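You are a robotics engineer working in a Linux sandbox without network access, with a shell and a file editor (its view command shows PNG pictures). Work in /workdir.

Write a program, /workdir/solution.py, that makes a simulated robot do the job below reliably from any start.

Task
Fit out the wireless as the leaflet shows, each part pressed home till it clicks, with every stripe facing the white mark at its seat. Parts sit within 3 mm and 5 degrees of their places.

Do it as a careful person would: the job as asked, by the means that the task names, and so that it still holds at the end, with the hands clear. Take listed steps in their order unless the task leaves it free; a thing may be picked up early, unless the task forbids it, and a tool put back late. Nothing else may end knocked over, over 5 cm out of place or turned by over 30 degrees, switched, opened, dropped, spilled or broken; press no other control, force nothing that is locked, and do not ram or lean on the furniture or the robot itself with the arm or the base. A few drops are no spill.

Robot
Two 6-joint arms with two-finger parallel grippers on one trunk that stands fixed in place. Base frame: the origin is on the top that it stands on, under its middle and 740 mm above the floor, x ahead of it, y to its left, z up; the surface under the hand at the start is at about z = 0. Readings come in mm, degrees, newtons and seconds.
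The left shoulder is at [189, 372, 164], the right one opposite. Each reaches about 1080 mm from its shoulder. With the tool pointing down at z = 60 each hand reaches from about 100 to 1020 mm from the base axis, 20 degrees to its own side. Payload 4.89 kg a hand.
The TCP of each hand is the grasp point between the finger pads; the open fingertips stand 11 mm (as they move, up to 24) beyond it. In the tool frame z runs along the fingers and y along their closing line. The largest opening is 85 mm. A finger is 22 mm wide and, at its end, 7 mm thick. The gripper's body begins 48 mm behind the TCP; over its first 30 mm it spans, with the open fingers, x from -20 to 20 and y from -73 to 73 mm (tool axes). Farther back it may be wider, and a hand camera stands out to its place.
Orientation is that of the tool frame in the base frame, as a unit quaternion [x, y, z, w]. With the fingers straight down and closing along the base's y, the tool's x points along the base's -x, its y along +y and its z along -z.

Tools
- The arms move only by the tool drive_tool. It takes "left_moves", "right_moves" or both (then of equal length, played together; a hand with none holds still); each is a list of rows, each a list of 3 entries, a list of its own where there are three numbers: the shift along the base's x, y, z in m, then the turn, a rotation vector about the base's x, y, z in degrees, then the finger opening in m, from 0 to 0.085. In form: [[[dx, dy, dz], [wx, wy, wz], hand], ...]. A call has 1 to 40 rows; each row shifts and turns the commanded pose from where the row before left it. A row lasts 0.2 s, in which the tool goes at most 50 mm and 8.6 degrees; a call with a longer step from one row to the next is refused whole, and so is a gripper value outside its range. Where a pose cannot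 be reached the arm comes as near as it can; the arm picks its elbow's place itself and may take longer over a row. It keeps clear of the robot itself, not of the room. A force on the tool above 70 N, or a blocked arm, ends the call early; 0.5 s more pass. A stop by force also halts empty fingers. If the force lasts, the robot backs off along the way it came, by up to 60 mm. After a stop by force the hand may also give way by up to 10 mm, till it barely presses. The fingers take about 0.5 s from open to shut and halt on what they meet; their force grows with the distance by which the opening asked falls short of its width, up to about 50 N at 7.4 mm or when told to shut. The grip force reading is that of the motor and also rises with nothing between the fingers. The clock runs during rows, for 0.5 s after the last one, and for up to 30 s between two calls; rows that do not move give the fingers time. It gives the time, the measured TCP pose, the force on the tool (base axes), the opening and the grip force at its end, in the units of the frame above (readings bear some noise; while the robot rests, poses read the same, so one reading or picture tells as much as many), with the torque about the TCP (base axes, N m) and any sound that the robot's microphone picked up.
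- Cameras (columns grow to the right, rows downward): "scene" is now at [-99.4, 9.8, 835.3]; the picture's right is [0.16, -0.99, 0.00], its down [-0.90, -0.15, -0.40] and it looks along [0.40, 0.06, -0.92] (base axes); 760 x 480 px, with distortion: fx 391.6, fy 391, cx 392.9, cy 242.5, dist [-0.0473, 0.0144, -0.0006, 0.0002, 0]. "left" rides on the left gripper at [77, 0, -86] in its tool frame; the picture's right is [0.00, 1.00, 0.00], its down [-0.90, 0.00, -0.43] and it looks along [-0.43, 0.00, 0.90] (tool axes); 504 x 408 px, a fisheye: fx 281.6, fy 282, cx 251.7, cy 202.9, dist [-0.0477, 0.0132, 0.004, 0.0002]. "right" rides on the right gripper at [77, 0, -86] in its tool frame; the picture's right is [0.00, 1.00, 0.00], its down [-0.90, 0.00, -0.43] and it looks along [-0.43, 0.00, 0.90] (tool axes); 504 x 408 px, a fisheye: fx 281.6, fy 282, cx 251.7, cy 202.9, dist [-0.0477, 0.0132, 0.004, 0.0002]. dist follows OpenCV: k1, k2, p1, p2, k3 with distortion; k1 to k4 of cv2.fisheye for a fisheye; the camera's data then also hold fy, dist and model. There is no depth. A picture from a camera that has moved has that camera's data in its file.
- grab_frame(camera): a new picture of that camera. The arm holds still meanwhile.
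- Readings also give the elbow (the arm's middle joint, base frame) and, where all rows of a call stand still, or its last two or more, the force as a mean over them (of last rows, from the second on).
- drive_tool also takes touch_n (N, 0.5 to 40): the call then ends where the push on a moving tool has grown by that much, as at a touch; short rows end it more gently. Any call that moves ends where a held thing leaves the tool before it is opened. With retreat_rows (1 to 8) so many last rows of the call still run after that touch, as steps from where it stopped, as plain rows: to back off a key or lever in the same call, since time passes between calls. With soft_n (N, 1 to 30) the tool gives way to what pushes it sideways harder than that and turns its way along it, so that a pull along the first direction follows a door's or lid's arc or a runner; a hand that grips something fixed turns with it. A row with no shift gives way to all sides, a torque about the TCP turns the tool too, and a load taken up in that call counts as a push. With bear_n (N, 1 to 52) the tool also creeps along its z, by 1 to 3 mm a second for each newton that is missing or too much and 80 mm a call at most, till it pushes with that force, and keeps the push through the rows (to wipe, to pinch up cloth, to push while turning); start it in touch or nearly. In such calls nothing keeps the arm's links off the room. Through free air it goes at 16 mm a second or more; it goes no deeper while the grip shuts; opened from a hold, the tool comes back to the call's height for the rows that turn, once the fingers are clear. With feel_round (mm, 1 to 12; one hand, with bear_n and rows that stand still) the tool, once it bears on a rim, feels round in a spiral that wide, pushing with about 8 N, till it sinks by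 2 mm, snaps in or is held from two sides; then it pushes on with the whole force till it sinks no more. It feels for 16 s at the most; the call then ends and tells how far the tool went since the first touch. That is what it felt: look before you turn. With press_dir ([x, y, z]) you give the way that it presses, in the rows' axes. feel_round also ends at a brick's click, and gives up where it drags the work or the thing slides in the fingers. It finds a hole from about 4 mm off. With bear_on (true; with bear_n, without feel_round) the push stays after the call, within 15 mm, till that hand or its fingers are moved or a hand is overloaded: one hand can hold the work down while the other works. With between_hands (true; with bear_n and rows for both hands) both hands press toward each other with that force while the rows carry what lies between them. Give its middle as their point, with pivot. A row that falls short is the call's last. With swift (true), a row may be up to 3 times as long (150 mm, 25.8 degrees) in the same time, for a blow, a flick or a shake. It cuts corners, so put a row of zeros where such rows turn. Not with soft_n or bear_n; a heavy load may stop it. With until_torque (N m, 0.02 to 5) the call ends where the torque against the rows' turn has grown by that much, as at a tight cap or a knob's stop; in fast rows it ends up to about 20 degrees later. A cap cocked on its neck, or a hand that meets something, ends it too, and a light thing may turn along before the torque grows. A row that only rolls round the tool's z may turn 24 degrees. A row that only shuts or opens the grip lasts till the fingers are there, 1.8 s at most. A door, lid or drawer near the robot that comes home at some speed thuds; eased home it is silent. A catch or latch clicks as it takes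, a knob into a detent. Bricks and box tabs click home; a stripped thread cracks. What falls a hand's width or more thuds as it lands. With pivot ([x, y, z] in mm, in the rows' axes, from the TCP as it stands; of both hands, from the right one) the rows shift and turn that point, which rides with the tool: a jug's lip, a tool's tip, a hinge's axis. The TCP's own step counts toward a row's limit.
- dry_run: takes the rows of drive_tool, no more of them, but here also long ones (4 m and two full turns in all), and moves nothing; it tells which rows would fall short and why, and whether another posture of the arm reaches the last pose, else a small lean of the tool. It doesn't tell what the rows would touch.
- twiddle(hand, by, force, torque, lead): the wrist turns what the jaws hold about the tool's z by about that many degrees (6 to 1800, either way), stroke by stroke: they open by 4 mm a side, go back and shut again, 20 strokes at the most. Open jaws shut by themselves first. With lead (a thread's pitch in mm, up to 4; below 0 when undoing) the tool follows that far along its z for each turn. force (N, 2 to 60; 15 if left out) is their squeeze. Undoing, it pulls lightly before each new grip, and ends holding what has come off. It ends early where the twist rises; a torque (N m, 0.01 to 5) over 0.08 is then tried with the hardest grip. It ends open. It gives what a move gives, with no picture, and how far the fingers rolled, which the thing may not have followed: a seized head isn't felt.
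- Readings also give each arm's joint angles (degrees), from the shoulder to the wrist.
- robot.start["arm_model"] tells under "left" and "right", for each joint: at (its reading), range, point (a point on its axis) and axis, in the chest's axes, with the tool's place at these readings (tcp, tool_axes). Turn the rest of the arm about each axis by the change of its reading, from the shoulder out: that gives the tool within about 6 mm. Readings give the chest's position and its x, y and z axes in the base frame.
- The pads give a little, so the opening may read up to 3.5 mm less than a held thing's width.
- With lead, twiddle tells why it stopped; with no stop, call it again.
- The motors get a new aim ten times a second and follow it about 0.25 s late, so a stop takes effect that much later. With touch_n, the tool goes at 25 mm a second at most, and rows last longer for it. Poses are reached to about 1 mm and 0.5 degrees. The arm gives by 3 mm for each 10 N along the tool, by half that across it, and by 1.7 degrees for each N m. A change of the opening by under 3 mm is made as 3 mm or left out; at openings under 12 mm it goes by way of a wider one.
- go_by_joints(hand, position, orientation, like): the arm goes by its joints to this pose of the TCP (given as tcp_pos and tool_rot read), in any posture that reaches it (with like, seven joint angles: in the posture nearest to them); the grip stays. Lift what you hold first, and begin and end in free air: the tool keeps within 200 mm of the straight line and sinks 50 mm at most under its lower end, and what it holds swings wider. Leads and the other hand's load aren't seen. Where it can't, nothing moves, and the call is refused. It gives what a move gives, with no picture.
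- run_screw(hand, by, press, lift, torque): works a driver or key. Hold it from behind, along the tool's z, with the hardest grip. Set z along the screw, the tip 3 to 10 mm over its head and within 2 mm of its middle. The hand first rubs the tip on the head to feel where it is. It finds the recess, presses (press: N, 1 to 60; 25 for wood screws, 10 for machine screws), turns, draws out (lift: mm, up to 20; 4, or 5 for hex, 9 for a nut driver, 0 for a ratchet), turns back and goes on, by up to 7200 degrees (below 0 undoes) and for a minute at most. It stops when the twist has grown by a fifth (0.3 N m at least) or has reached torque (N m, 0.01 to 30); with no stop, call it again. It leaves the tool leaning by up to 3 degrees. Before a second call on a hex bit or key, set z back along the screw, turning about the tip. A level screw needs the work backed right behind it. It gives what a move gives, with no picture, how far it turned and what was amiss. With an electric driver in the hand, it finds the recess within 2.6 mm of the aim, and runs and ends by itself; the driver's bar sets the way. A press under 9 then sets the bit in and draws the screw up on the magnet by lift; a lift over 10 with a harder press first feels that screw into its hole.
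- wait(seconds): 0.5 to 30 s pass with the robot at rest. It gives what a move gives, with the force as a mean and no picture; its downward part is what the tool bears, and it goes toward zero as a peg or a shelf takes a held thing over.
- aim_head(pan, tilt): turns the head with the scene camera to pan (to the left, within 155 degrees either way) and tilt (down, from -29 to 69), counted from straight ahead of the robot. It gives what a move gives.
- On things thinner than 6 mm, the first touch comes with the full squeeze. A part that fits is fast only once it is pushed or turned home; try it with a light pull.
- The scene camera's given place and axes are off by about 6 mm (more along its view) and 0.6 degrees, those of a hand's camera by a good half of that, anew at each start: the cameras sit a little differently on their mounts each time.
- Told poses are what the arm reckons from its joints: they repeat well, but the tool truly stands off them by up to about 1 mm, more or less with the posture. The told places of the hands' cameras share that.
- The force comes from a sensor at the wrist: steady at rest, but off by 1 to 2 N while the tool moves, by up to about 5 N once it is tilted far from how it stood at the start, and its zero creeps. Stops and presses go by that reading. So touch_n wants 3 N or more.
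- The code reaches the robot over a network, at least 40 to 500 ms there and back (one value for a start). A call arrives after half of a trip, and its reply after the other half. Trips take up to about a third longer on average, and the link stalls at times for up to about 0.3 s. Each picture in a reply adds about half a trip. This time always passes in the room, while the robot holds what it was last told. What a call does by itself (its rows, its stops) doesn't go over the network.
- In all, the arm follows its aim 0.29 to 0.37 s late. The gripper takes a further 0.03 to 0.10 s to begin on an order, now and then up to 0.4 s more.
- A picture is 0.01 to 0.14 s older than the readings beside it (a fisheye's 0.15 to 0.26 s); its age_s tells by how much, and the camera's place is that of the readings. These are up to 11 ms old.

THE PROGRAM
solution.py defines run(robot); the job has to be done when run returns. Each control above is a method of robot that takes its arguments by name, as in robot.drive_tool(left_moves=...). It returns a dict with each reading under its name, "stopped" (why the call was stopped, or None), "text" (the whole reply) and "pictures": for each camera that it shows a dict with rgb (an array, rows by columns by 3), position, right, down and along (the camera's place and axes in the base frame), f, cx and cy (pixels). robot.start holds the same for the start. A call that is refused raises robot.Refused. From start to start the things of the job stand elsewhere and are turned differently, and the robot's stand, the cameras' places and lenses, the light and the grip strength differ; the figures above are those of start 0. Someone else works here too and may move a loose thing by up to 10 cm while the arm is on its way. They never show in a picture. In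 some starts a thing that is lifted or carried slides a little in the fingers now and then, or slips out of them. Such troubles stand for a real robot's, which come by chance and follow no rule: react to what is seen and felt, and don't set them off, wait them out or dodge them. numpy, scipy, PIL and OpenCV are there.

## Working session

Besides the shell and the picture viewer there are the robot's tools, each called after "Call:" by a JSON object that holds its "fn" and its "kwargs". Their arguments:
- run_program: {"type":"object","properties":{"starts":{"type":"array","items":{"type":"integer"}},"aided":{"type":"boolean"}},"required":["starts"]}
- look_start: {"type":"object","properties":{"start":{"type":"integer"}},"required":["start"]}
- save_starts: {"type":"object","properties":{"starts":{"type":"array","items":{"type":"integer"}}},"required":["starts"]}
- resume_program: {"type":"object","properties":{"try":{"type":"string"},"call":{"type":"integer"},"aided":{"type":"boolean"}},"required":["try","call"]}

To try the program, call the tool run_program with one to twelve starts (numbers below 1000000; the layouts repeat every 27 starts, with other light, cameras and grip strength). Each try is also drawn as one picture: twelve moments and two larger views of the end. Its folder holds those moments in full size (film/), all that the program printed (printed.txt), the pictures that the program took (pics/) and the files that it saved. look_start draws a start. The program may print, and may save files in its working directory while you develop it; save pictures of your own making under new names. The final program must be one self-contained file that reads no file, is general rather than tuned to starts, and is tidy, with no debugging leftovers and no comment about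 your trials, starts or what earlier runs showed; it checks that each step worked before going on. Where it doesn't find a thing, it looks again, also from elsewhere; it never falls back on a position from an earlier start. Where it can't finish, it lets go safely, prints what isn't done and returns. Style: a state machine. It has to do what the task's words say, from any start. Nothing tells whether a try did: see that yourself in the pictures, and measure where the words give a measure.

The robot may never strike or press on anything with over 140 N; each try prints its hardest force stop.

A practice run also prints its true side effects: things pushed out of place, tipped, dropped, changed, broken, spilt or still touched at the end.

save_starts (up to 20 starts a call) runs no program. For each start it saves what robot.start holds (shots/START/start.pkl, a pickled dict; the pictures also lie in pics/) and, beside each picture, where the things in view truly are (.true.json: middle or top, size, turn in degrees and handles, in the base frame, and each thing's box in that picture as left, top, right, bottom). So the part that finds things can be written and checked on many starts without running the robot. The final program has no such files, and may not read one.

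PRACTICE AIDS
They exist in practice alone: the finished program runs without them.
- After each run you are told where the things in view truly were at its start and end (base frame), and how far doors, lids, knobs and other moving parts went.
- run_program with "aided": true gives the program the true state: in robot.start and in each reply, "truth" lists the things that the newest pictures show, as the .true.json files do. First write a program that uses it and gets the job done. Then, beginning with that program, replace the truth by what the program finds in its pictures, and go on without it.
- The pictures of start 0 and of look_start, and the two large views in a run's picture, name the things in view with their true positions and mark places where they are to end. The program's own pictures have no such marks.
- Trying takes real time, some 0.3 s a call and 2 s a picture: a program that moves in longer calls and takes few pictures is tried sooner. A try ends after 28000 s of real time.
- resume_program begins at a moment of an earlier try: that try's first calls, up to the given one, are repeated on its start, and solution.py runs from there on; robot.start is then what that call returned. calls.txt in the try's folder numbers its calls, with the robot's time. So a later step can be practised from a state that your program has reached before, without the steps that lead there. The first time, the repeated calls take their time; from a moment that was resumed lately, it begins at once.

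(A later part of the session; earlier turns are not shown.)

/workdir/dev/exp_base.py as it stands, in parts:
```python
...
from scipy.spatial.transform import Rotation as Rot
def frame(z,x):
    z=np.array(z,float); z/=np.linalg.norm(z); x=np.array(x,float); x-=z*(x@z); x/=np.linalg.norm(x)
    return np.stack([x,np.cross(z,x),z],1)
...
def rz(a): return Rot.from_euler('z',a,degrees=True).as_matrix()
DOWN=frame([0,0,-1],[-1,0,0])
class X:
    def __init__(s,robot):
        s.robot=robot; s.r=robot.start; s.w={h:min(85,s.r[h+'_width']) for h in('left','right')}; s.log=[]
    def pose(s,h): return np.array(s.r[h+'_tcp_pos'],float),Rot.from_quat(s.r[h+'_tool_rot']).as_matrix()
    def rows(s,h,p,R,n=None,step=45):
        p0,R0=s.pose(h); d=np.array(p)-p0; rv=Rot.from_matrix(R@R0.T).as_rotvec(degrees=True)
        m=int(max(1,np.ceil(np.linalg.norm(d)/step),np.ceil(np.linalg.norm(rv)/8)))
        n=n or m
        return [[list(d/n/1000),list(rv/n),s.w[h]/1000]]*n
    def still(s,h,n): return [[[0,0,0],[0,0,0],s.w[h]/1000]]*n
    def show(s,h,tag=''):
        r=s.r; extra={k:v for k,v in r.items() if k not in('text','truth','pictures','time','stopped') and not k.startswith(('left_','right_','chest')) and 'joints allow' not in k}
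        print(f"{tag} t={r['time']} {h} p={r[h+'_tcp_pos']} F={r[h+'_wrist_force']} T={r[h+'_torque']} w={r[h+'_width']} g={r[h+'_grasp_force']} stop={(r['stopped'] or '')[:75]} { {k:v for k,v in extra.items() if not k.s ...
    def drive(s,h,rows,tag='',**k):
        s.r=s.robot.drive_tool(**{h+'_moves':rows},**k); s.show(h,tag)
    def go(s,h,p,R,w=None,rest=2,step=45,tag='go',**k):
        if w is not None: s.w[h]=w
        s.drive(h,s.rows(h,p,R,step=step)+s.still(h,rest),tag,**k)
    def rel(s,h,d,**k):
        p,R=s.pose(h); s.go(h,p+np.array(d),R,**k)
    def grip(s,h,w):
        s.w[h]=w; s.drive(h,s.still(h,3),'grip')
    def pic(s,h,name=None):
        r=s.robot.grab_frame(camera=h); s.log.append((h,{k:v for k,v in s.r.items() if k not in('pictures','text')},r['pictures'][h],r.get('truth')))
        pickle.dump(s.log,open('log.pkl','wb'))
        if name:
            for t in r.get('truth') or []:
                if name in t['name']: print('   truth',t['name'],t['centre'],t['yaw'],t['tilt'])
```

View /workdir/v/a.png

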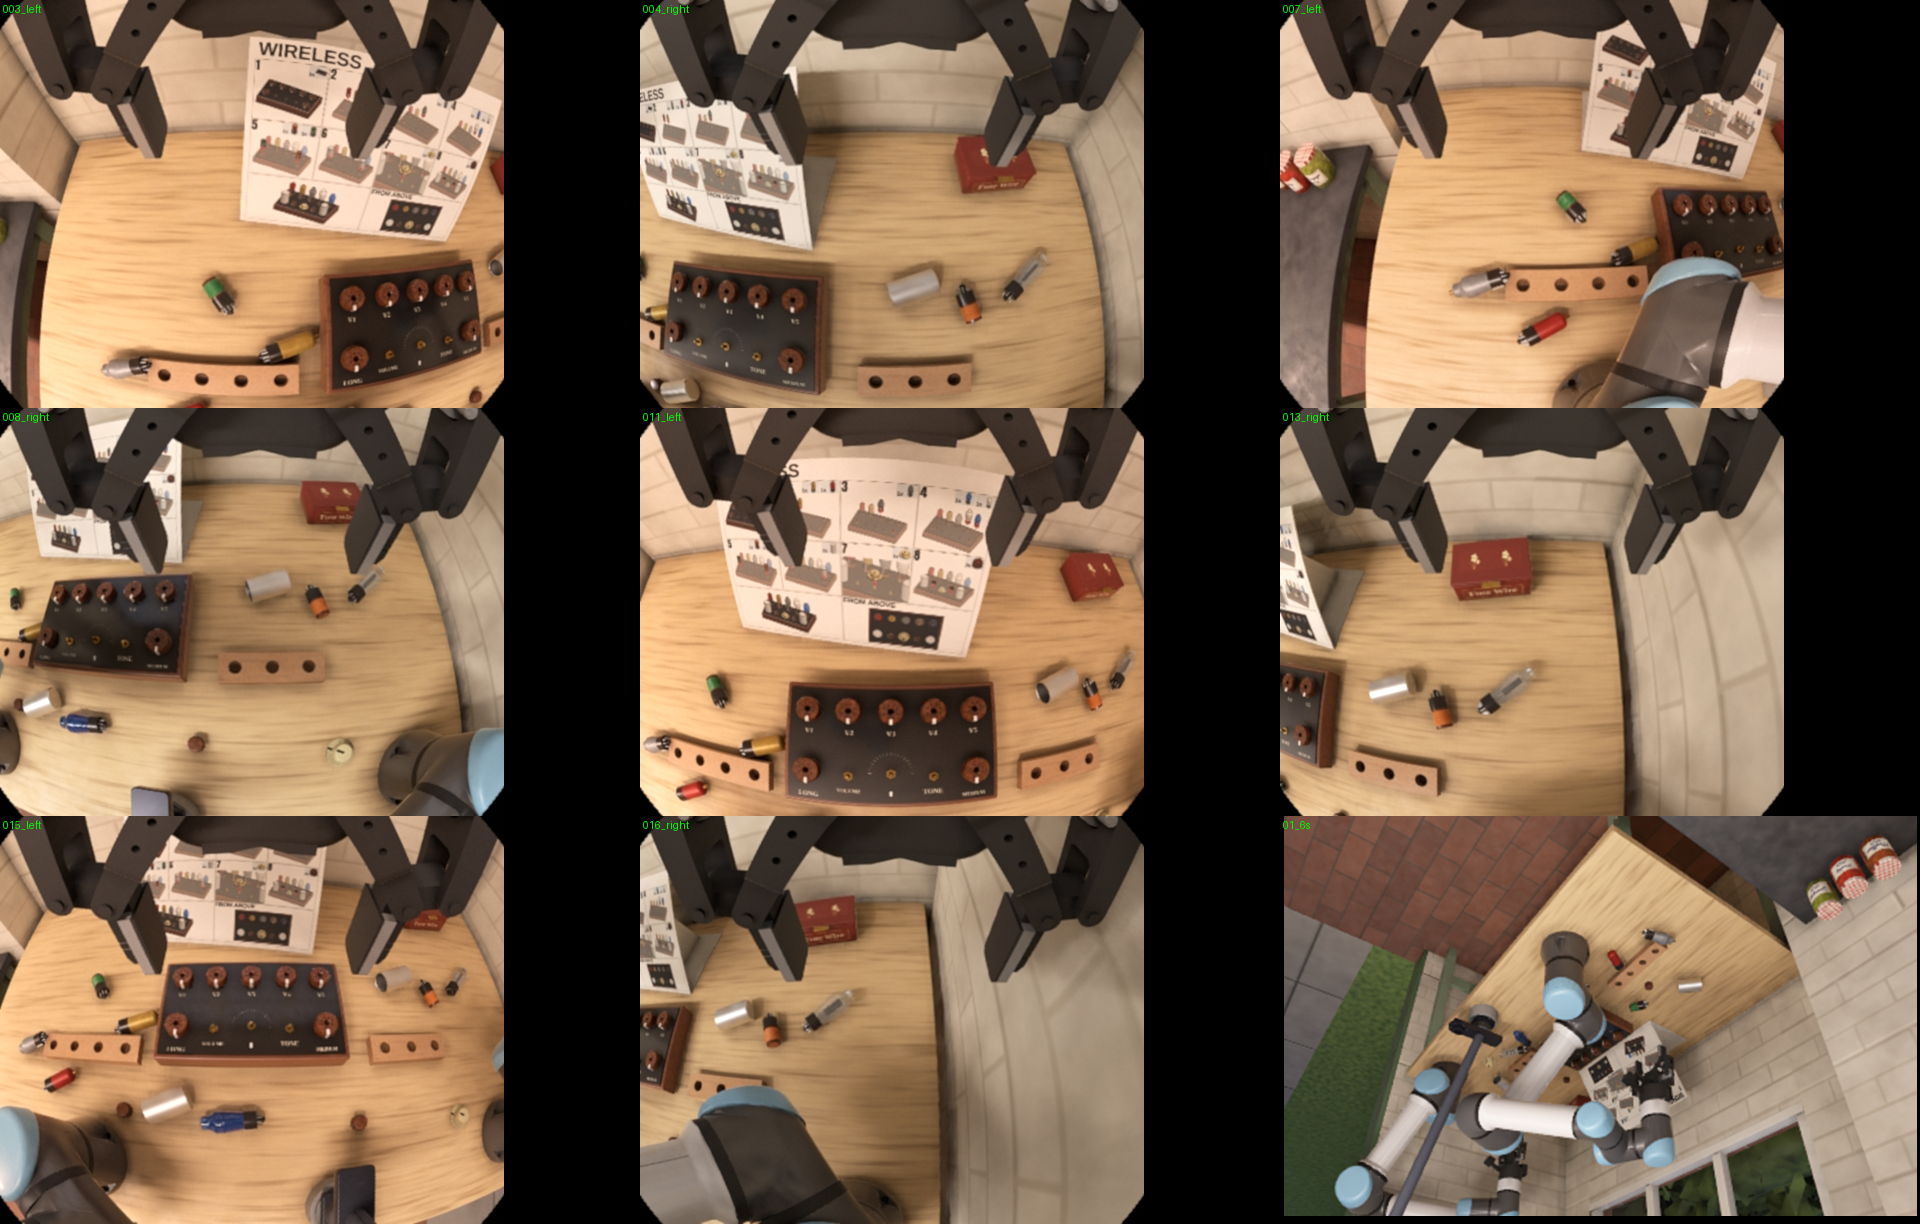

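```bash
cd /workdir
cat > src/a_base.py <<'E'
"""Fit out the wireless: five valves, two coils, two cans, the dial and two knobs.

The program is a state machine (class Job). It surveys the bench with the hand cameras and
then takes the parts in the leaflet's order. One hand picks a lying part up and passes it
to the other, which holds it by its top. The free hand's camera measures how the part and
its stripe sit in that grip. The part is lowered into its seat by feel and pressed till it
is heard to click. All lengths are in mm, all angles in degrees.
"""
import heapq
import itertools
from dataclasses import dataclass, field

import cv2
import numpy as np
from scipy.optimize import least_squares
from scipy.spatial.transform import Rotation

HANDS = ("left", "right")
X, Y, Z = np.eye(3)


# ---------------------------------------------------------------- poses

def unit(v):
    v = np.asarray(v, float)
    return v / (np.linalg.norm(v, axis=-1, keepdims=True) + 1e-12)


def heading(angle):
    """The level direction at this angle from x."""
    a = np.radians(angle)
    return np.stack([np.cos(a), np.sin(a), np.zeros_like(a)], -1)


def bearing(v):
    return np.degrees(np.arctan2(v[..., 1], v[..., 0]))


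def wrap(angle):
    return (angle + 180.0) % 360.0 - 180.0


def angle_between(a, b):
    return np.degrees(np.arccos(np.clip(np.sum(unit(a) * unit(b), -1), -1, 1)))


def shift(v):
    pose = np.eye(4)
    pose[:3, 3] = v
    return pose


def turn(rotvec):
    pose = np.eye(4)
    pose[:3, :3] = cv2.Rodrigues(np.radians(np.asarray(rotvec, float)))[0]
    return pose


def frame(origin, z, x=None):
    """The pose at origin with this z axis, and with its x axis as near to x as can be."""
    z = unit(z)
    if x is None:
        x = X if abs(z[0]) < 0.8 else Y
    y = unit(np.cross(z, x))
    pose = shift(origin)
    pose[:3, :3] = np.stack([np.cross(y, z), y, z], 1)
    return pose


def upright(origin, yaw):
    return frame(origin, Z, heading(yaw))


def inverse(pose):
    return np.linalg.inv(pose)


def transform(pose, points):
    return np.asarray(points, float) @ pose[:3, :3].T + pose[:3, 3]


def difference(a, b):
    """Shift and rotation vector, in base axes, that lead from pose a to pose b."""
    rotvec = Rotation.from_matrix(b[:3, :3] @ a[:3, :3].T).as_rotvec(degrees=True)
    return b[:3, 3] - a[:3, 3], rotvec


def between(a, b, count):
    """Evenly spaced poses after a, up to b."""
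    step, rotvec = difference(a, b)
    poses = np.tile(a, (count, 1, 1))
    for pose, share in zip(poses, np.arange(1, count + 1) / count):
        pose[:3, :3] = turn(rotvec * share)[:3, :3] @ a[:3, :3]
        pose[:3, 3] += step * share
    return poses


E
cat > src/c_arm.py <<'E'
# ---------------------------------------------------------------- the robot's body

SHOULDER = np.array([60.0, -420.0, 164.0])  # of the right arm; the left is its mirror image
UPPER_ARM, FOREARM, WRIST_SIDE, WRIST_LINK, TOOL_LENGTH = 425.0, 392.0, 134.0, 100.0, 242.0
JOINT_LOW = np.array([-120.0, -70.0, 12.0, -60.0, 16.0, -172.0])
JOINT_HIGH = np.array([120.0, 95.0, 161.0, 230.0, 164.0, 172.0])
JOINT_TRAVEL = np.array([9.0, 10.0, 7.0, 4.0, 4.0, 1.6])  # mm that a degree moves the arm
FULLY_OPEN = 85.0


def mirror(hand, poses):
    flip = np.array([1.0, -1.0 if hand == "left" else 1.0, 1.0, 1.0])
    return poses * flip[:, None] * flip


def arm_chain(q):
    """Joint places, the sideways axis and the tool poses of a right arm at angles q (n x 6)."""
    j1, j2, j3, j4, j5, j6 = np.radians(q).T[..., None]
    out = np.cos(j1) * X + np.sin(j1) * Y
    side = np.cos(j1) * Y - np.sin(j1) * X
    pitch = j2 + j3 - j4
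    link = np.cos(pitch) * out - np.sin(pitch) * Z
    elbow = SHOULDER + UPPER_ARM * (np.sin(j2) * out + np.cos(j2) * Z)
    wrist = elbow + FOREARM * (np.sin(j2 + j3) * out + np.cos(j2 + j3) * Z)
    centre = wrist + WRIST_SIDE * side + WRIST_LINK * link
    z = np.cos(j5) * side - np.sin(j5) * (np.sin(pitch) * out + np.cos(pitch) * Z)
    x = -np.cos(j6) * link - np.sin(j6) * np.cross(z, link)
    poses = np.tile(np.eye(4), (len(q), 1, 1))
    poses[:, :3] = np.stack([x, np.cross(z, x), z, centre + TOOL_LENGTH * z], 2)
    return elbow, wrist, centre, side, poses


def tool_poses(hand, q):
    return mirror(hand, arm_chain(np.atleast_2d(q))[-1])


def joint_angles(hand, poses):
    """Elbow-up joint angles (n x 6) for tool poses; a row is NaN where there are none."""
    poses = mirror(hand, np.reshape(poses, (-1, 4, 4)))
    x, z = poses[:, :3, 0], poses[:, :3, 2]
    centre = poses[:, :3, 3] - TOOL_LENGTH * z - SHOULDER
    with np.errstate(invalid="ignore"):
        reach = np.sqrt(centre[:, 0] ** 2 + centre[:, 1] ** 2 - WRIST_SIDE ** 2)
        j1 = np.radians(wrap(bearing(centre))) - np.arctan2(WRIST_SIDE, reach)
        out = heading(np.degrees(j1))
        side = np.cross(Z, out)
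        j5 = np.arccos(np.sum(z * side, 1))
        pitch = np.arctan2(-np.sum(z * out, 1), -z[:, 2])
        link = np.cos(pitch)[:, None] * out - np.sin(pitch)[:, None] * Z
        j6 = np.arctan2(-np.sum(x * np.cross(z, link), 1), -np.sum(x * link, 1))
        far, high = reach - WRIST_LINK * np.cos(pitch), centre[:, 2] + WRIST_LINK * np.sin(pitch)
        j3 = np.arccos((far ** 2 + high ** 2 - UPPER_ARM ** 2 - FOREARM ** 2) / (2 * UPPER_ARM * FOREARM))
        j2 = np.arctan2(far, high) - np.arctan2(FOREARM * np.sin(j3), UPPER_ARM + FOREARM * np.cos(j3))
    q = np.degrees(np.stack([j1, j2, j3, j2 + j3 - pitch, j5, j6], 1))
    q[~(np.all((q >= JOINT_LOW) & (q <= JOINT_HIGH), 1) & (reach > 40))] = np.nan
    return q


def beads(a, b, count, radius):
    """Balls (x, y, z, radius) in a row from a to b."""
    share = np.linspace(0, 1, count)[:, None]
    centres = np.asarray(a, float)[..., None, :] * (1 - share) + np.asarray(b, float)[..., None, :] * share
    return np.concatenate([centres, np.full(centres.shape[:-1] + (1,), radius)], -1)


def link_balls(hand, q):
    """Balls that fill the arm's links (n x k x 4); the first NEAR_LINKS end at the elbow."""
    elbow, wrist, centre, side, poses = arm_chain(np.atleast_2d(q))
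    z = poses[:, :3, 2]
    balls = np.concatenate([
        beads(SHOULDER + 60 * side, SHOULDER + 158 * side, 3, 62),
        beads(SHOULDER + 138 * side, elbow + 138 * side, 10, 53),
        beads(elbow + 27 * side, elbow + 147 * side, 4, 58),
        beads(elbow + 7 * side, wrist + 7 * side, 10, 42),
        beads(wrist - 13 * side, wrist + WRIST_SIDE * side, 5, 43),
        beads(wrist + WRIST_SIDE * side, centre, 4, 43),
        beads(centre - 20 * z, centre + 100 * z, 5, 43)], 1)
    return balls * [1, -1 if hand == "left" else 1, 1, 1]


NEAR_LINKS, FAR_LINKS = 13, 24


def fingertip(width):
    """How far the fingertips stand beyond the TCP at this opening."""
    return 11.0 + np.sqrt(57.15 ** 2 - (width / 2 - 4.9) ** 2) - 43.04


def hand_balls(width):
    """Balls that fill the gripper and its camera, in the tool frame."""
    tip, inner = fingertip(width), width / 2
    knuckle = np.array([0, inner + 25.7, tip - 51])
    finger = [beads([x, inner + 3.5, tip - 3.5], [x, inner + 3.5, tip - 34], 6, 3.5) for x in (-7.8, -2.6, 2.6, 7.8)]
    for x in (-3.5, 3.5):
        finger.append(beads([x, inner + 8.5, tip - 11], knuckle + 2 * x * X, 7, 6.0))
        finger.append(beads(knuckle + 2 * x * X, [2 * x, 62, -88], 5, 10.0))
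        finger.append(beads([3 * x, inner + 10, tip - 46], [3 * x, 13, -75], 4, 8.0))
    finger = np.concatenate(finger)
    body = [beads([0, -28, -70], [0, 28, -70], 3, 22.0), beads([0, -45, -92], [0, 45, -92], 2, 20.0),
            beads([0, 0, -104], [0, 0, -135], 2, 42.0), beads([42, 0, -135], [78, 0, -105], 3, 16.0),
            beads([80, 0, -96], [80, 0, -96], 1, 23.0), beads([-40, 0, -128], [-40, 0, -128], 1, 18.0)]
    return np.concatenate([finger, finger * [1, -1, 1, 1]] + body)


def place_balls(poses, balls):
    """Balls given in a frame, for each pose of that frame (n x k x 4)."""
    poses = np.reshape(poses, (-1, 4, 4))
    centres = balls[:, :3] @ poses[:, :3, :3].transpose(0, 2, 1) + poses[:, None, :3, 3]
    return np.concatenate([centres, np.broadcast_to(balls[:, 3:], centres.shape[:2] + (1,))], 2)


def ball_gap(a, b):
    """The least gap between two sets of balls, for each of n arrangements."""
    dot = a[..., :3] @ np.swapaxes(b[..., :3], -1, -2)
    square = np.sum(a[..., :3] ** 2, -1)[..., None] + np.sum(b[..., :3] ** 2, -1)[..., None, :] - 2 * dot
    return (np.sqrt(np.maximum(square, 0)) - a[..., 3:] - b[..., None, :, 3]).min((-1, -2))


@dataclass
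class Solid:
    """A box, or a cylinder along z, about the origin of its pose."""
    pose: np.ndarray
    half: tuple
    round: bool = False

    def distance(self, points):
        p = np.abs((points - self.pose[:3, 3]) @ self.pose[:3, :3])
        if self.round:
            p = np.stack([np.hypot(p[..., 0], p[..., 1]), p[..., 2]], -1) - self.half[1:]
        else:
            p = p - self.half
        return np.linalg.norm(np.maximum(p, 0), axis=-1) + np.minimum(p.max(-1), 0)


def box(pose, centre, size):
    return Solid(pose @ shift(centre), tuple(np.array(size) / 2))


def cylinder(pose, low, high, radius):
    return Solid(pose @ shift(Z * (low + high) / 2), (radius, radius, (high - low) / 2), True)


def solid_gap(balls, solids, far=60.0):
    """The least gap (up to far) between balls (n x k x 4) and solids, for each n."""
    gap = np.full(len(balls), far)
    low, high = (balls[..., :3] - balls[..., 3:]).min(1), (balls[..., :3] + balls[..., 3:]).max(1)
    for solid in solids:
        centre, extent = solid.pose[:3, 3], np.abs(solid.pose[:3, :3]) @ solid.half
        near = np.all((low < centre + extent + far) & (high > centre - extent - far), 1)
        if near.any():
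            gaps = solid.distance(balls[near, :, :3]) - balls[near, :, 3]
            gap[near] = np.minimum(gap[near], gaps.min(1))
    return gap


def column(hand):
    foot = shift([SHOULDER[0], SHOULDER[1] * (-1 if hand == "left" else 1), 0])
    return [cylinder(foot, 0, 100, 76), cylinder(foot, 0, 240, 62)]


MAST = [cylinder(np.eye(4), 0, 70, 50), box(np.eye(4), [0, 0, 105], [150, 60, 50]),
        cylinder(frame([-10, 0, 100], [-0.15, 0, 1]), 0, 800, 28)]


E
cat > build.py <<'E'
import glob,sys
parts=sorted(glob.glob('src/*.py'))
open(sys.argv[1] if len(sys.argv)>1 else 'solution.py','w').write(''.join(open(p).read() for p in parts).rstrip()+'\n')
E
cat src/a_base.py src/c_arm.py > solution.py; sed 's/^def frame/def frame0/; s/^DOWN=frame/DOWN=frame0/; s/^class X:/class XX:/' dev/exp_base.py >> solution.py; cat >> solution.py <<'E'
def run(robot):
    x=XX(robot); out=[]; rng=np.random.default_rng(1)
    x.go('left',[400,330,330],DOWN); x.go('right',[400,-330,330],DOWN)
    # finger hull by touch against the case's right side (start 8: case 336,35 yaw -90: side y=-125)
    for w in (45,):
        x.go('right',[310,-200,150],DOWN,w=w)
        for zt in (47,42,36,29,20,10,3):
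            z=zt+fingertip(w)
            x.go('right',[310,-190,z],DOWN,rest=0)
            x.drive('right',[[[0,.002,0],[0,0,0],w/1000]]*25,tag='side %d'%zt,touch_n=4); print('  thick',-125-x.pose('right')[0][1]-w/2)
            x.rel('right',[0,-12,0],rest=0)
    x.go('right',[350,-200,150],DOWN)
    for w in (85,60,45,30):
        x.go('right',[345,-230,35],DOWN,w=w)
        x.drive('right',[[[0,0,-.0015],[0,0,0],w/1000]]*20,tag='table',touch_n=4); print('  tip',w,x.pose('right')[0][2],fingertip(w))
        x.rel('right',[0,0,15],rest=0)
    x.go('right',[400,-330,330],DOWN,w=50)
    for hand,sg in(('left',1),('right',-1)):
      x.w[hand]=50; x.grip(hand,50)
      for i in range(150):
        k=i%3
        if k==0: p=np.array([60,420*sg,0])+heading(rng.uniform(-110,80)*sg)*rng.uniform(90,200)+Z*rng.uniform(25,150)
        elif k==1: p=np.array([rng.uniform(-20,90),rng.uniform(-80,80),rng.uniform(25,300)])
        else: p=np.array([rng.uniform(60,250),-sg*rng.uniform(230,450),rng.uniform(25,150)])
        R=turn(heading(rng.uniform(0,360))*rng.uniform(0,35))[:3,:3]@rz(rng.uniform(-120,120))@DOWN
        p0,R0=x.pose(hand); rv=Rot.from_matrix(R@R0.T).as_rotvec(degrees=True); d=p-p0
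        rows=[[[0,0,0],list(rv),.05]]+[[list(d/30000),[0,0,0],.05]]*30
        r=robot.dry_run(**{hand+'_moves':rows})
        out.append((hand,p0,R,d,r['text'],{k:v for k,v in x.r.items() if 'joint' in k}))
    pickle.dump(out,open('dry.pkl','wb'))
E
```

```text
(no output)
```

Call:
{"fn": "run_program", "kwargs": {"starts": [8]}}

```text
start 8: the program ran to its end; ended at 171 s after 340 calls; force stops 0; side effects: none; picture: runs/010_start8/film.png
truly, at the start (base frame, mm): wireless case middle [336.0, 35.0, 33.0], turned -90.0 degrees; red valve middle [352.0, 317.0, 15.0], turned 122.0 degrees; gold valve middle [350.0, 453.0, 15.0], turned 161.0 degrees; grey valve middle [174.0, 135.0, 18.0], turned -131.0 degrees; clear valve middle [424.0, -392.0, 19.0], turned -169.0 degrees; blue valve middle [159.0, -84.0, 17.0], turned 142.0 degrees; green coil middle [484.0, 233.0, 15.0], turned 169.0 degrees; screening can middle [60.0, 253.0, 22.0], turned 147.0 degrees; orange coil middle [448.0, -187.0, 15.0], turned -24.0 degrees; screening can middle [488.0, -91.0, 22.0], turned 4.0 degrees; fluted knob middle [340.0, 254.0, 9.0], turned 117.0 degrees; fluted knob middle [456.0, -276.0, 9.0], turned 72.0 degrees; tuning dial middle [110.0, -243.0, 11.0], turned 129.0 degrees; wireless leaflet middle [625.0, 35.0, 133.0], turned -90.0 degrees; long valve rack middle [266.0, 350.0, 11.0], turned -90.0 degrees; coffer lid middle [645.0, -425.0, 59.0], turned to -0.0 degrees (shut 0.0, open 100.0)
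truly, at the end (base frame, mm): wireless case middle [336.0, 35.0, 33.0], turned -90.0 degrees; red valve middle [352.0, 317.0, 15.0], turned 122.0 degrees; gold valve middle [350.0, 453.0, 15.0], turned 161.0 degrees; grey valve middle [174.0, 135.0, 18.0], turned -131.0 degrees; clear valve middle [424.0, -392.0, 19.0], turned -169.0 degrees; blue valve middle [159.0, -84.0, 17.0], turned 142.0 degrees; green coil middle [484.0, 233.0, 15.0], turned 169.0 degrees; screening can middle [60.0, 253.0, 22.0], turned 147.0 degrees; orange coil middle [448.0, -187.0, 15.0], turned -24.0 degrees; screening can middle [488.0, -91.0, 22.0], turned 4.0 degrees; fluted knob middle [340.0, 254.0, 9.0], turned 117.0 degrees; fluted knob middle [456.0, -276.0, 9.0], turned 72.0 degrees; tuning dial middle [110.0, -243.0, 11.0], turned 129.0 degrees; long valve rack middle [266.0, 350.0, 11.0], turned -90.0 degrees; short valve rack middle [266.0, -265.0, 11.0], turned -90.0 degrees; coffer lid middle [645.0, -425.0, 59.0], turned to -0.0 degrees (shut 0.0, open 100.0)
truly, parts that move: coffer lid turns from 0 (shut) to 100 (open) degrees: -0 at the start, -0 to -0 on the way, -0 at the end
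=48.6 right p=[310.2, -190.2, 25.8] F=[0.5, 0.2, 0.1] T=[-0.04, 0.08, 0.01] w=45.2 g=0.1 stop= {}
side 3 t=51.9 right p=[311.3, -169.3, 25.8] F=[0.6, -0.1, 0.5] T=[0.01, 0.07, 0.0] w=45.2 g=0.1 stop=stopped in row 13 (right hand): the force on the tool changed by as much as {}
  thick 21.80000000000001
go t=53.0 right p=[310.5, -181.3, 25.7] F=[0.1, 0.5, 0.0] T=[-0.07, 0.01, 0.0] w=45.2 g=0.1 stop= {}
go t=54.9 right p=[350.2, -200.3, 149.3] F=[-0.5, 0.1, -0.3] T=[0.0, -0.07, 0.0] w=45.2 g=0.0 stop= {}
go t=56.8 right p=[344.9, -229.6, 35.6] F=[-0.4, 0.0, 0.2] T=[0.01, -0.07, 0.01] w=85.2 g=0.0 stop= {}
table t=61.3 right p=[345.0, -229.8, 10.9] F=[0.5, 0.3, 0.9] T=[-0.01, 0.04, 0.01] w=85.2 g=0.4 stop=stopped in row 19 (right hand): the force on the tool changed by as much as {}
  tip 85 10.9 10.999081077550898
go t=62.4 right p=[345.0, -229.9, 26.0] F=[0.2, 0.3, -0.6] T=[-0.05, 0.02, 0.0] w=85.2 g=0.1 stop= {}
go t=63.9 right p=[344.7, -230.0, 34.5] F=[0.4, -0.1, -0.4] T=[0.0, 0.06, 0.0] w=60.0 g=0.1 stop= {}
table t=67.2 right p=[344.5, -229.8, 19.1] F=[0.3, 0.4, 1.1] T=[-0.05, 0.01, 0.03] w=60.0 g=0.2 stop=stopped in row 13 (right hand): the force on the tool changed by as much as {}
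  tip 60 19.1 19.303086194735116
go t=68.3 right p=[345.5, -230.0, 33.7] F=[0.0, -0.3, -0.3] T=[0.03, 0.01, 0.01] w=60.0 g=0.0 stop= {}
go t=69.8 right p=[344.3, -230.0, 35.4] F=[-0.2, 0.1, -0.5] T=[-0.02, -0.03, 0.0] w=45.2 g=0.1 stop= {}
table t=72.8 right p=[344.5, -230.0, 21.5] F=[-0.3, 0.1, 1.3] T=[-0.03, -0.02, 0.01] w=45.2 g=0.1 stop=stopped in row 11 (right hand): the force on the tool changed by as much as {}
  tip 45 21.5 22.332442468588816
go t=73.8 right p=[344.2, -230.1, 37.0] F=[-0.3, 0.7, -0.4] T=[-0.11, -0.05, 0.0] w=45.2 g=0.2 stop= {}
go t=75.3 right p=[345.5, -230.2, 34.8] F=[0.0, 0.4, -0.1] T=[-0.07, -0.01, 0.02] w=30.0 g=0.0 stop= {}
table t=78.1 right p=[345.4, -230.1, 23.6] F=[0.2, 0.3, 0.5] T=[-0.04, 0.03, 0.02] w=30.0 g=0.0 stop=stopped in row 10 (right hand): the force on the tool changed by as much as {}
  tip 30 23.6 24.210444442688633
go t=79.2 right p=[345.0, -230.1, 38.6] F=[0.3, 0.4, -0.6] T=[-0.07, 0.05, 0.01] w=30.0 g=0.1 stop= {}
go t=81.8 right p=[400.5, -329.9, 329.5] F=[0.4, 0.7, -0.4] T=[-0.11, 0.06, 0.0] w=50.0 g=0.0 stop= {}
grip t=83.5 left p=[400.4, 330.0, 330.3] F=[-0.4, -0.5, -0.1] T=[0.07, -0.07, 0.0] w=50.4 g=0.0 stop= {}
grip t=128.1 right p=[400.6, -329.9, 329.4] F=[0.4, 0.3, -0.5] T=[-0.05, 0.05, 0.0] w=50.0 g=0.1 stop= {}
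```

```bash
cd /workdir; grep -E "thick|tip|side" runs/010*/printed.txt | cut -c1-150
```

```text
side 47 t=13.8 right p=[310.0, -143.0, 70.7] F=[-0.8, -0.4, 3.3] T=[0.02, -0.02, 0.0] w=45.2 g=0.2 stop=stopped in row 25 (right hand): the force on t
  thick -4.5
side 42 t=21.0 right p=[310.3, -153.4, 64.7] F=[0.9, -1.8, 0.4] T=[-0.02, 0.12, 0.01] w=45.2 g=0.1 stop=stopped in row 21 (right hand): the force on t
  thick 5.900000000000006
side 36 t=27.4 right p=[310.1, -160.7, 57.9] F=[-0.1, -0.2, -0.1] T=[0.03, -0.01, 0.01] w=45.2 g=0.0 stop=stopped in row 17 (right hand): the force on
  thick 13.199999999999989
side 29 t=33.7 right p=[310.8, -161.0, 51.3] F=[0.3, -1.0, 0.2] T=[0.02, 0.06, 0.0] w=45.2 g=0.0 stop=stopped in row 17 (right hand): the force on the
  thick 13.5
side 20 t=40.1 right p=[310.4, -160.9, 42.4] F=[-0.1, -2.0, 0.3] T=[0.03, -0.01, 0.0] w=44.8 g=0.1 stop=stopped in row 17 (right hand): the force on t
  thick 13.400000000000006
side 10 t=46.4 right p=[309.9, -162.0, 32.5] F=[0.2, -1.5, -0.6] T=[0.04, 0.01, 0.01] w=45.2 g=0.0 stop=stopped in row 17 (right hand): the force on t
  thick 14.5
side 3 t=51.9 right p=[311.3, -169.3, 25.8] F=[0.6, -0.1, 0.5] T=[0.01, 0.07, 0.0] w=45.2 g=0.1 stop=stopped in row 13 (right hand): the force on the 
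  thick 21.80000000000001
  tip 85 10.9 10.999081077550898
  tip 60 19.1 19.303086194735116
  tip 45 21.5 22.332442468588816
  tip 30 23.6 24.210444442688633
```

```bash
cd /workdir && ls && cat src/a_base.py src/c_arm.py
```

```text
build.py
dev
mont.py
pics
runs
shots
solution.py
src
start0
v
"""Fit out the wireless: five valves, two coils, two cans, the dial and two knobs.

The program is a state machine (class Job). It surveys the bench with the hand cameras and
then takes the parts in the leaflet's order. One hand picks a lying part up and passes it
to the other, which holds it by its top. The free hand's camera measures how the part and
its stripe sit in that grip. The part is lowered into its seat by feel and pressed till it
is heard to click. All lengths are in mm, all angles in degrees.
"""
import heapq
import itertools
from dataclasses import dataclass, field

import cv2
import numpy as np
from scipy.optimize import least_squares
from scipy.spatial.transform import Rotation

HANDS = ("left", "right")
X, Y, Z = np.eye(3)


# ---------------------------------------------------------------- poses

def unit(v):
    v = np.asarray(v, float)
    return v / (np.linalg.norm(v, axis=-1, keepdims=True) + 1e-12)


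def heading(angle):
    """The level direction at this angle from x."""
    a = np.radians(angle)
    return np.stack([np.cos(a), np.sin(a), np.zeros_like(a)], -1)


def bearing(v):
    return np.degrees(np.arctan2(v[..., 1], v[..., 0]))


def wrap(angle):
    return (angle + 180.0) % 360.0 - 180.0


def angle_between(a, b):
    return np.degrees(np.arccos(np.clip(np.sum(unit(a) * unit(b), -1), -1, 1)))


def shift(v):
    pose = np.eye(4)
    pose[:3, 3] = v
    return pose


def turn(rotvec):
    pose = np.eye(4)
    pose[:3, :3] = cv2.Rodrigues(np.radians(np.asarray(rotvec, float)))[0]
    return pose


def frame(origin, z, x=None):
    """The pose at origin with this z axis, and with its x axis as near to x as can be."""
    z = unit(z)
    if x is None:
        x = X if abs(z[0]) < 0.8 else Y
    y = unit(np.cross(z, x))
    pose = shift(origin)
    pose[:3, :3] = np.stack([np.cross(y, z), y, z], 1)
    return pose


def upright(origin, yaw):
    return frame(origin, Z, heading(yaw))


def inverse(pose):
    return np.linalg.inv(pose)


def transform(pose, points):
    return np.asarray(points, float) @ pose[:3, :3].T + pose[:3, 3]


def difference(a, b):
    """Shift and rotation vector, in base axes, that lead from pose a to pose b."""
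    rotvec = Rotation.from_matrix(b[:3, :3] @ a[:3, :3].T).as_rotvec(degrees=True)
    return b[:3, 3] - a[:3, 3], rotvec


def between(a, b, count):
    """Evenly spaced poses after a, up to b."""
    step, rotvec = difference(a, b)
    poses = np.tile(a, (count, 1, 1))
    for pose, share in zip(poses, np.arange(1, count + 1) / count):
        pose[:3, :3] = turn(rotvec * share)[:3, :3] @ a[:3, :3]
        pose[:3, 3] += step * share
    return poses


# ---------------------------------------------------------------- the robot's body

SHOULDER = np.array([60.0, -420.0, 164.0])  # of the right arm; the left is its mirror image
UPPER_ARM, FOREARM, WRIST_SIDE, WRIST_LINK, TOOL_LENGTH = 425.0, 392.0, 134.0, 100.0, 242.0
JOINT_LOW = np.array([-120.0, -70.0, 12.0, -60.0, 16.0, -172.0])
JOINT_HIGH = np.array([120.0, 95.0, 161.0, 230.0, 164.0, 172.0])
JOINT_TRAVEL = np.array([9.0, 10.0, 7.0, 4.0, 4.0, 1.6])  # mm that a degree moves the arm
FULLY_OPEN = 85.0


def mirror(hand, poses):
    flip = np.array([1.0, -1.0 if hand == "left" else 1.0, 1.0, 1.0])
    return poses * flip[:, None] * flip


def arm_chain(q):
    """Joint places, the sideways axis and the tool poses of a right arm at angles q (n x 6)."""
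    j1, j2, j3, j4, j5, j6 = np.radians(q).T[..., None]
    out = np.cos(j1) * X + np.sin(j1) * Y
    side = np.cos(j1) * Y - np.sin(j1) * X
    pitch = j2 + j3 - j4
    link = np.cos(pitch) * out - np.sin(pitch) * Z
    elbow = SHOULDER + UPPER_ARM * (np.sin(j2) * out + np.cos(j2) * Z)
    wrist = elbow + FOREARM * (np.sin(j2 + j3) * out + np.cos(j2 + j3) * Z)
    centre = wrist + WRIST_SIDE * side + WRIST_LINK * link
    z = np.cos(j5) * side - np.sin(j5) * (np.sin(pitch) * out + np.cos(pitch) * Z)
    x = -np.cos(j6) * link - np.sin(j6) * np.cross(z, link)
    poses = np.tile(np.eye(4), (len(q), 1, 1))
    poses[:, :3] = np.stack([x, np.cross(z, x), z, centre + TOOL_LENGTH * z], 2)
    return elbow, wrist, centre, side, poses


def tool_poses(hand, q):
    return mirror(hand, arm_chain(np.atleast_2d(q))[-1])


def joint_angles(hand, poses):
    """Elbow-up joint angles (n x 6) for tool poses; a row is NaN where there are none."""
    poses = mirror(hand, np.reshape(poses, (-1, 4, 4)))
    x, z = poses[:, :3, 0], poses[:, :3, 2]
    centre = poses[:, :3, 3] - TOOL_LENGTH * z - SHOULDER
    with np.errstate(invalid="ignore"):
        reach = np.sqrt(centre[:, 0] ** 2 + centre[:, 1] ** 2 - WRIST_SIDE ** 2)
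        j1 = np.radians(wrap(bearing(centre))) - np.arctan2(WRIST_SIDE, reach)
        out = heading(np.degrees(j1))
        side = np.cross(Z, out)
        j5 = np.arccos(np.sum(z * side, 1))
        pitch = np.arctan2(-np.sum(z * out, 1), -z[:, 2])
        link = np.cos(pitch)[:, None] * out - np.sin(pitch)[:, None] * Z
        j6 = np.arctan2(-np.sum(x * np.cross(z, link), 1), -np.sum(x * link, 1))
        far, high = reach - WRIST_LINK * np.cos(pitch), centre[:, 2] + WRIST_LINK * np.sin(pitch)
        j3 = np.arccos((far ** 2 + high ** 2 - UPPER_ARM ** 2 - FOREARM ** 2) / (2 * UPPER_ARM * FOREARM))
        j2 = np.arctan2(far, high) - np.arctan2(FOREARM * np.sin(j3), UPPER_ARM + FOREARM * np.cos(j3))
    q = np.degrees(np.stack([j1, j2, j3, j2 + j3 - pitch, j5, j6], 1))
    q[~(np.all((q >= JOINT_LOW) & (q <= JOINT_HIGH), 1) & (reach > 40))] = np.nan
    return q


def beads(a, b, count, radius):
    """Balls (x, y, z, radius) in a row from a to b."""
    share = np.linspace(0, 1, count)[:, None]
    centres = np.asarray(a, float)[..., None, :] * (1 - share) + np.asarray(b, float)[..., None, :] * share
    return np.concatenate([centres, np.full(centres.shape[:-1] + (1,), radius)], -1)


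def link_balls(hand, q):
    """Balls that fill the arm's links (n x k x 4); the first NEAR_LINKS end at the elbow."""
    elbow, wrist, centre, side, poses = arm_chain(np.atleast_2d(q))
    z = poses[:, :3, 2]
    balls = np.concatenate([
        beads(SHOULDER + 60 * side, SHOULDER + 158 * side, 3, 62),
        beads(SHOULDER + 138 * side, elbow + 138 * side, 10, 53),
        beads(elbow + 27 * side, elbow + 147 * side, 4, 58),
        beads(elbow + 7 * side, wrist + 7 * side, 10, 42),
        beads(wrist - 13 * side, wrist + WRIST_SIDE * side, 5, 43),
        beads(wrist + WRIST_SIDE * side, centre, 4, 43),
        beads(centre - 20 * z, centre + 100 * z, 5, 43)], 1)
    return balls * [1, -1 if hand == "left" else 1, 1, 1]


NEAR_LINKS, FAR_LINKS = 13, 24


def fingertip(width):
    """How far the fingertips stand beyond the TCP at this opening."""
    return 11.0 + np.sqrt(57.15 ** 2 - (width / 2 - 4.9) ** 2) - 43.04


def hand_balls(width):
    """Balls that fill the gripper and its camera, in the tool frame."""
    tip, inner = fingertip(width), width / 2
    knuckle = np.array([0, inner + 25.7, tip - 51])
    finger = [beads([x, inner + 3.5, tip - 3.5], [x, inner + 3.5, tip - 34], 6, 3.5) for x in (-7.8, -2.6, 2.6, 7.8)]
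    for x in (-3.5, 3.5):
        finger.append(beads([x, inner + 8.5, tip - 11], knuckle + 2 * x * X, 7, 6.0))
        finger.append(beads(knuckle + 2 * x * X, [2 * x, 62, -88], 5, 10.0))
        finger.append(beads([3 * x, inner + 10, tip - 46], [3 * x, 13, -75], 4, 8.0))
    finger = np.concatenate(finger)
    body = [beads([0, -28, -70], [0, 28, -70], 3, 22.0), beads([0, -45, -92], [0, 45, -92], 2, 20.0),
            beads([0, 0, -104], [0, 0, -135], 2, 42.0), beads([42, 0, -135], [78, 0, -105], 3, 16.0),
            beads([80, 0, -96], [80, 0, -96], 1, 23.0), beads([-40, 0, -128], [-40, 0, -128], 1, 18.0)]
    return np.concatenate([finger, finger * [1, -1, 1, 1]] + body)


def place_balls(poses, balls):
    """Balls given in a frame, for each pose of that frame (n x k x 4)."""
    poses = np.reshape(poses, (-1, 4, 4))
    centres = balls[:, :3] @ poses[:, :3, :3].transpose(0, 2, 1) + poses[:, None, :3, 3]
    return np.concatenate([centres, np.broadcast_to(balls[:, 3:], centres.shape[:2] + (1,))], 2)


def ball_gap(a, b):
    """The least gap between two sets of balls, for each of n arrangements."""
    dot = a[..., :3] @ np.swapaxes(b[..., :3], -1, -2)
    square = np.sum(a[..., :3] ** 2, -1)[..., None] + np.sum(b[..., :3] ** 2, -1)[..., None, :] - 2 * dot
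    return (np.sqrt(np.maximum(square, 0)) - a[..., 3:] - b[..., None, :, 3]).min((-1, -2))


@dataclass
class Solid:
    """A box, or a cylinder along z, about the origin of its pose."""
    pose: np.ndarray
    half: tuple
    round: bool = False

    def distance(self, points):
        p = np.abs((points - self.pose[:3, 3]) @ self.pose[:3, :3])
        if self.round:
            p = np.stack([np.hypot(p[..., 0], p[..., 1]), p[..., 2]], -1) - self.half[1:]
        else:
            p = p - self.half
        return np.linalg.norm(np.maximum(p, 0), axis=-1) + np.minimum(p.max(-1), 0)


def box(pose, centre, size):
    return Solid(pose @ shift(centre), tuple(np.array(size) / 2))


def cylinder(pose, low, high, radius):
    return Solid(pose @ shift(Z * (low + high) / 2), (radius, radius, (high - low) / 2), True)


def solid_gap(balls, solids, far=60.0):
    """The least gap (up to far) between balls (n x k x 4) and solids, for each n."""
    gap = np.full(len(balls), far)
    low, high = (balls[..., :3] - balls[..., 3:]).min(1), (balls[..., :3] + balls[..., 3:]).max(1)
    for solid in solids:
        centre, extent = solid.pose[:3, 3], np.abs(solid.pose[:3, :3]) @ solid.half
        near = np.all((low < centre + extent + far) & (high > centre - extent - far), 1)
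        if near.any():
            gaps = solid.distance(balls[near, :, :3]) - balls[near, :, 3]
            gap[near] = np.minimum(gap[near], gaps.min(1))
    return gap


def column(hand):
    foot = shift([SHOULDER[0], SHOULDER[1] * (-1 if hand == "left" else 1), 0])
    return [cylinder(foot, 0, 100, 76), cylinder(foot, 0, 240, 62)]


MAST = [cylinder(np.eye(4), 0, 70, 50), box(np.eye(4), [0, 0, 105], [150, 60, 50]),
        cylinder(frame([-10, 0, 100], [-0.15, 0, 1]), 0, 800, 28)]
```

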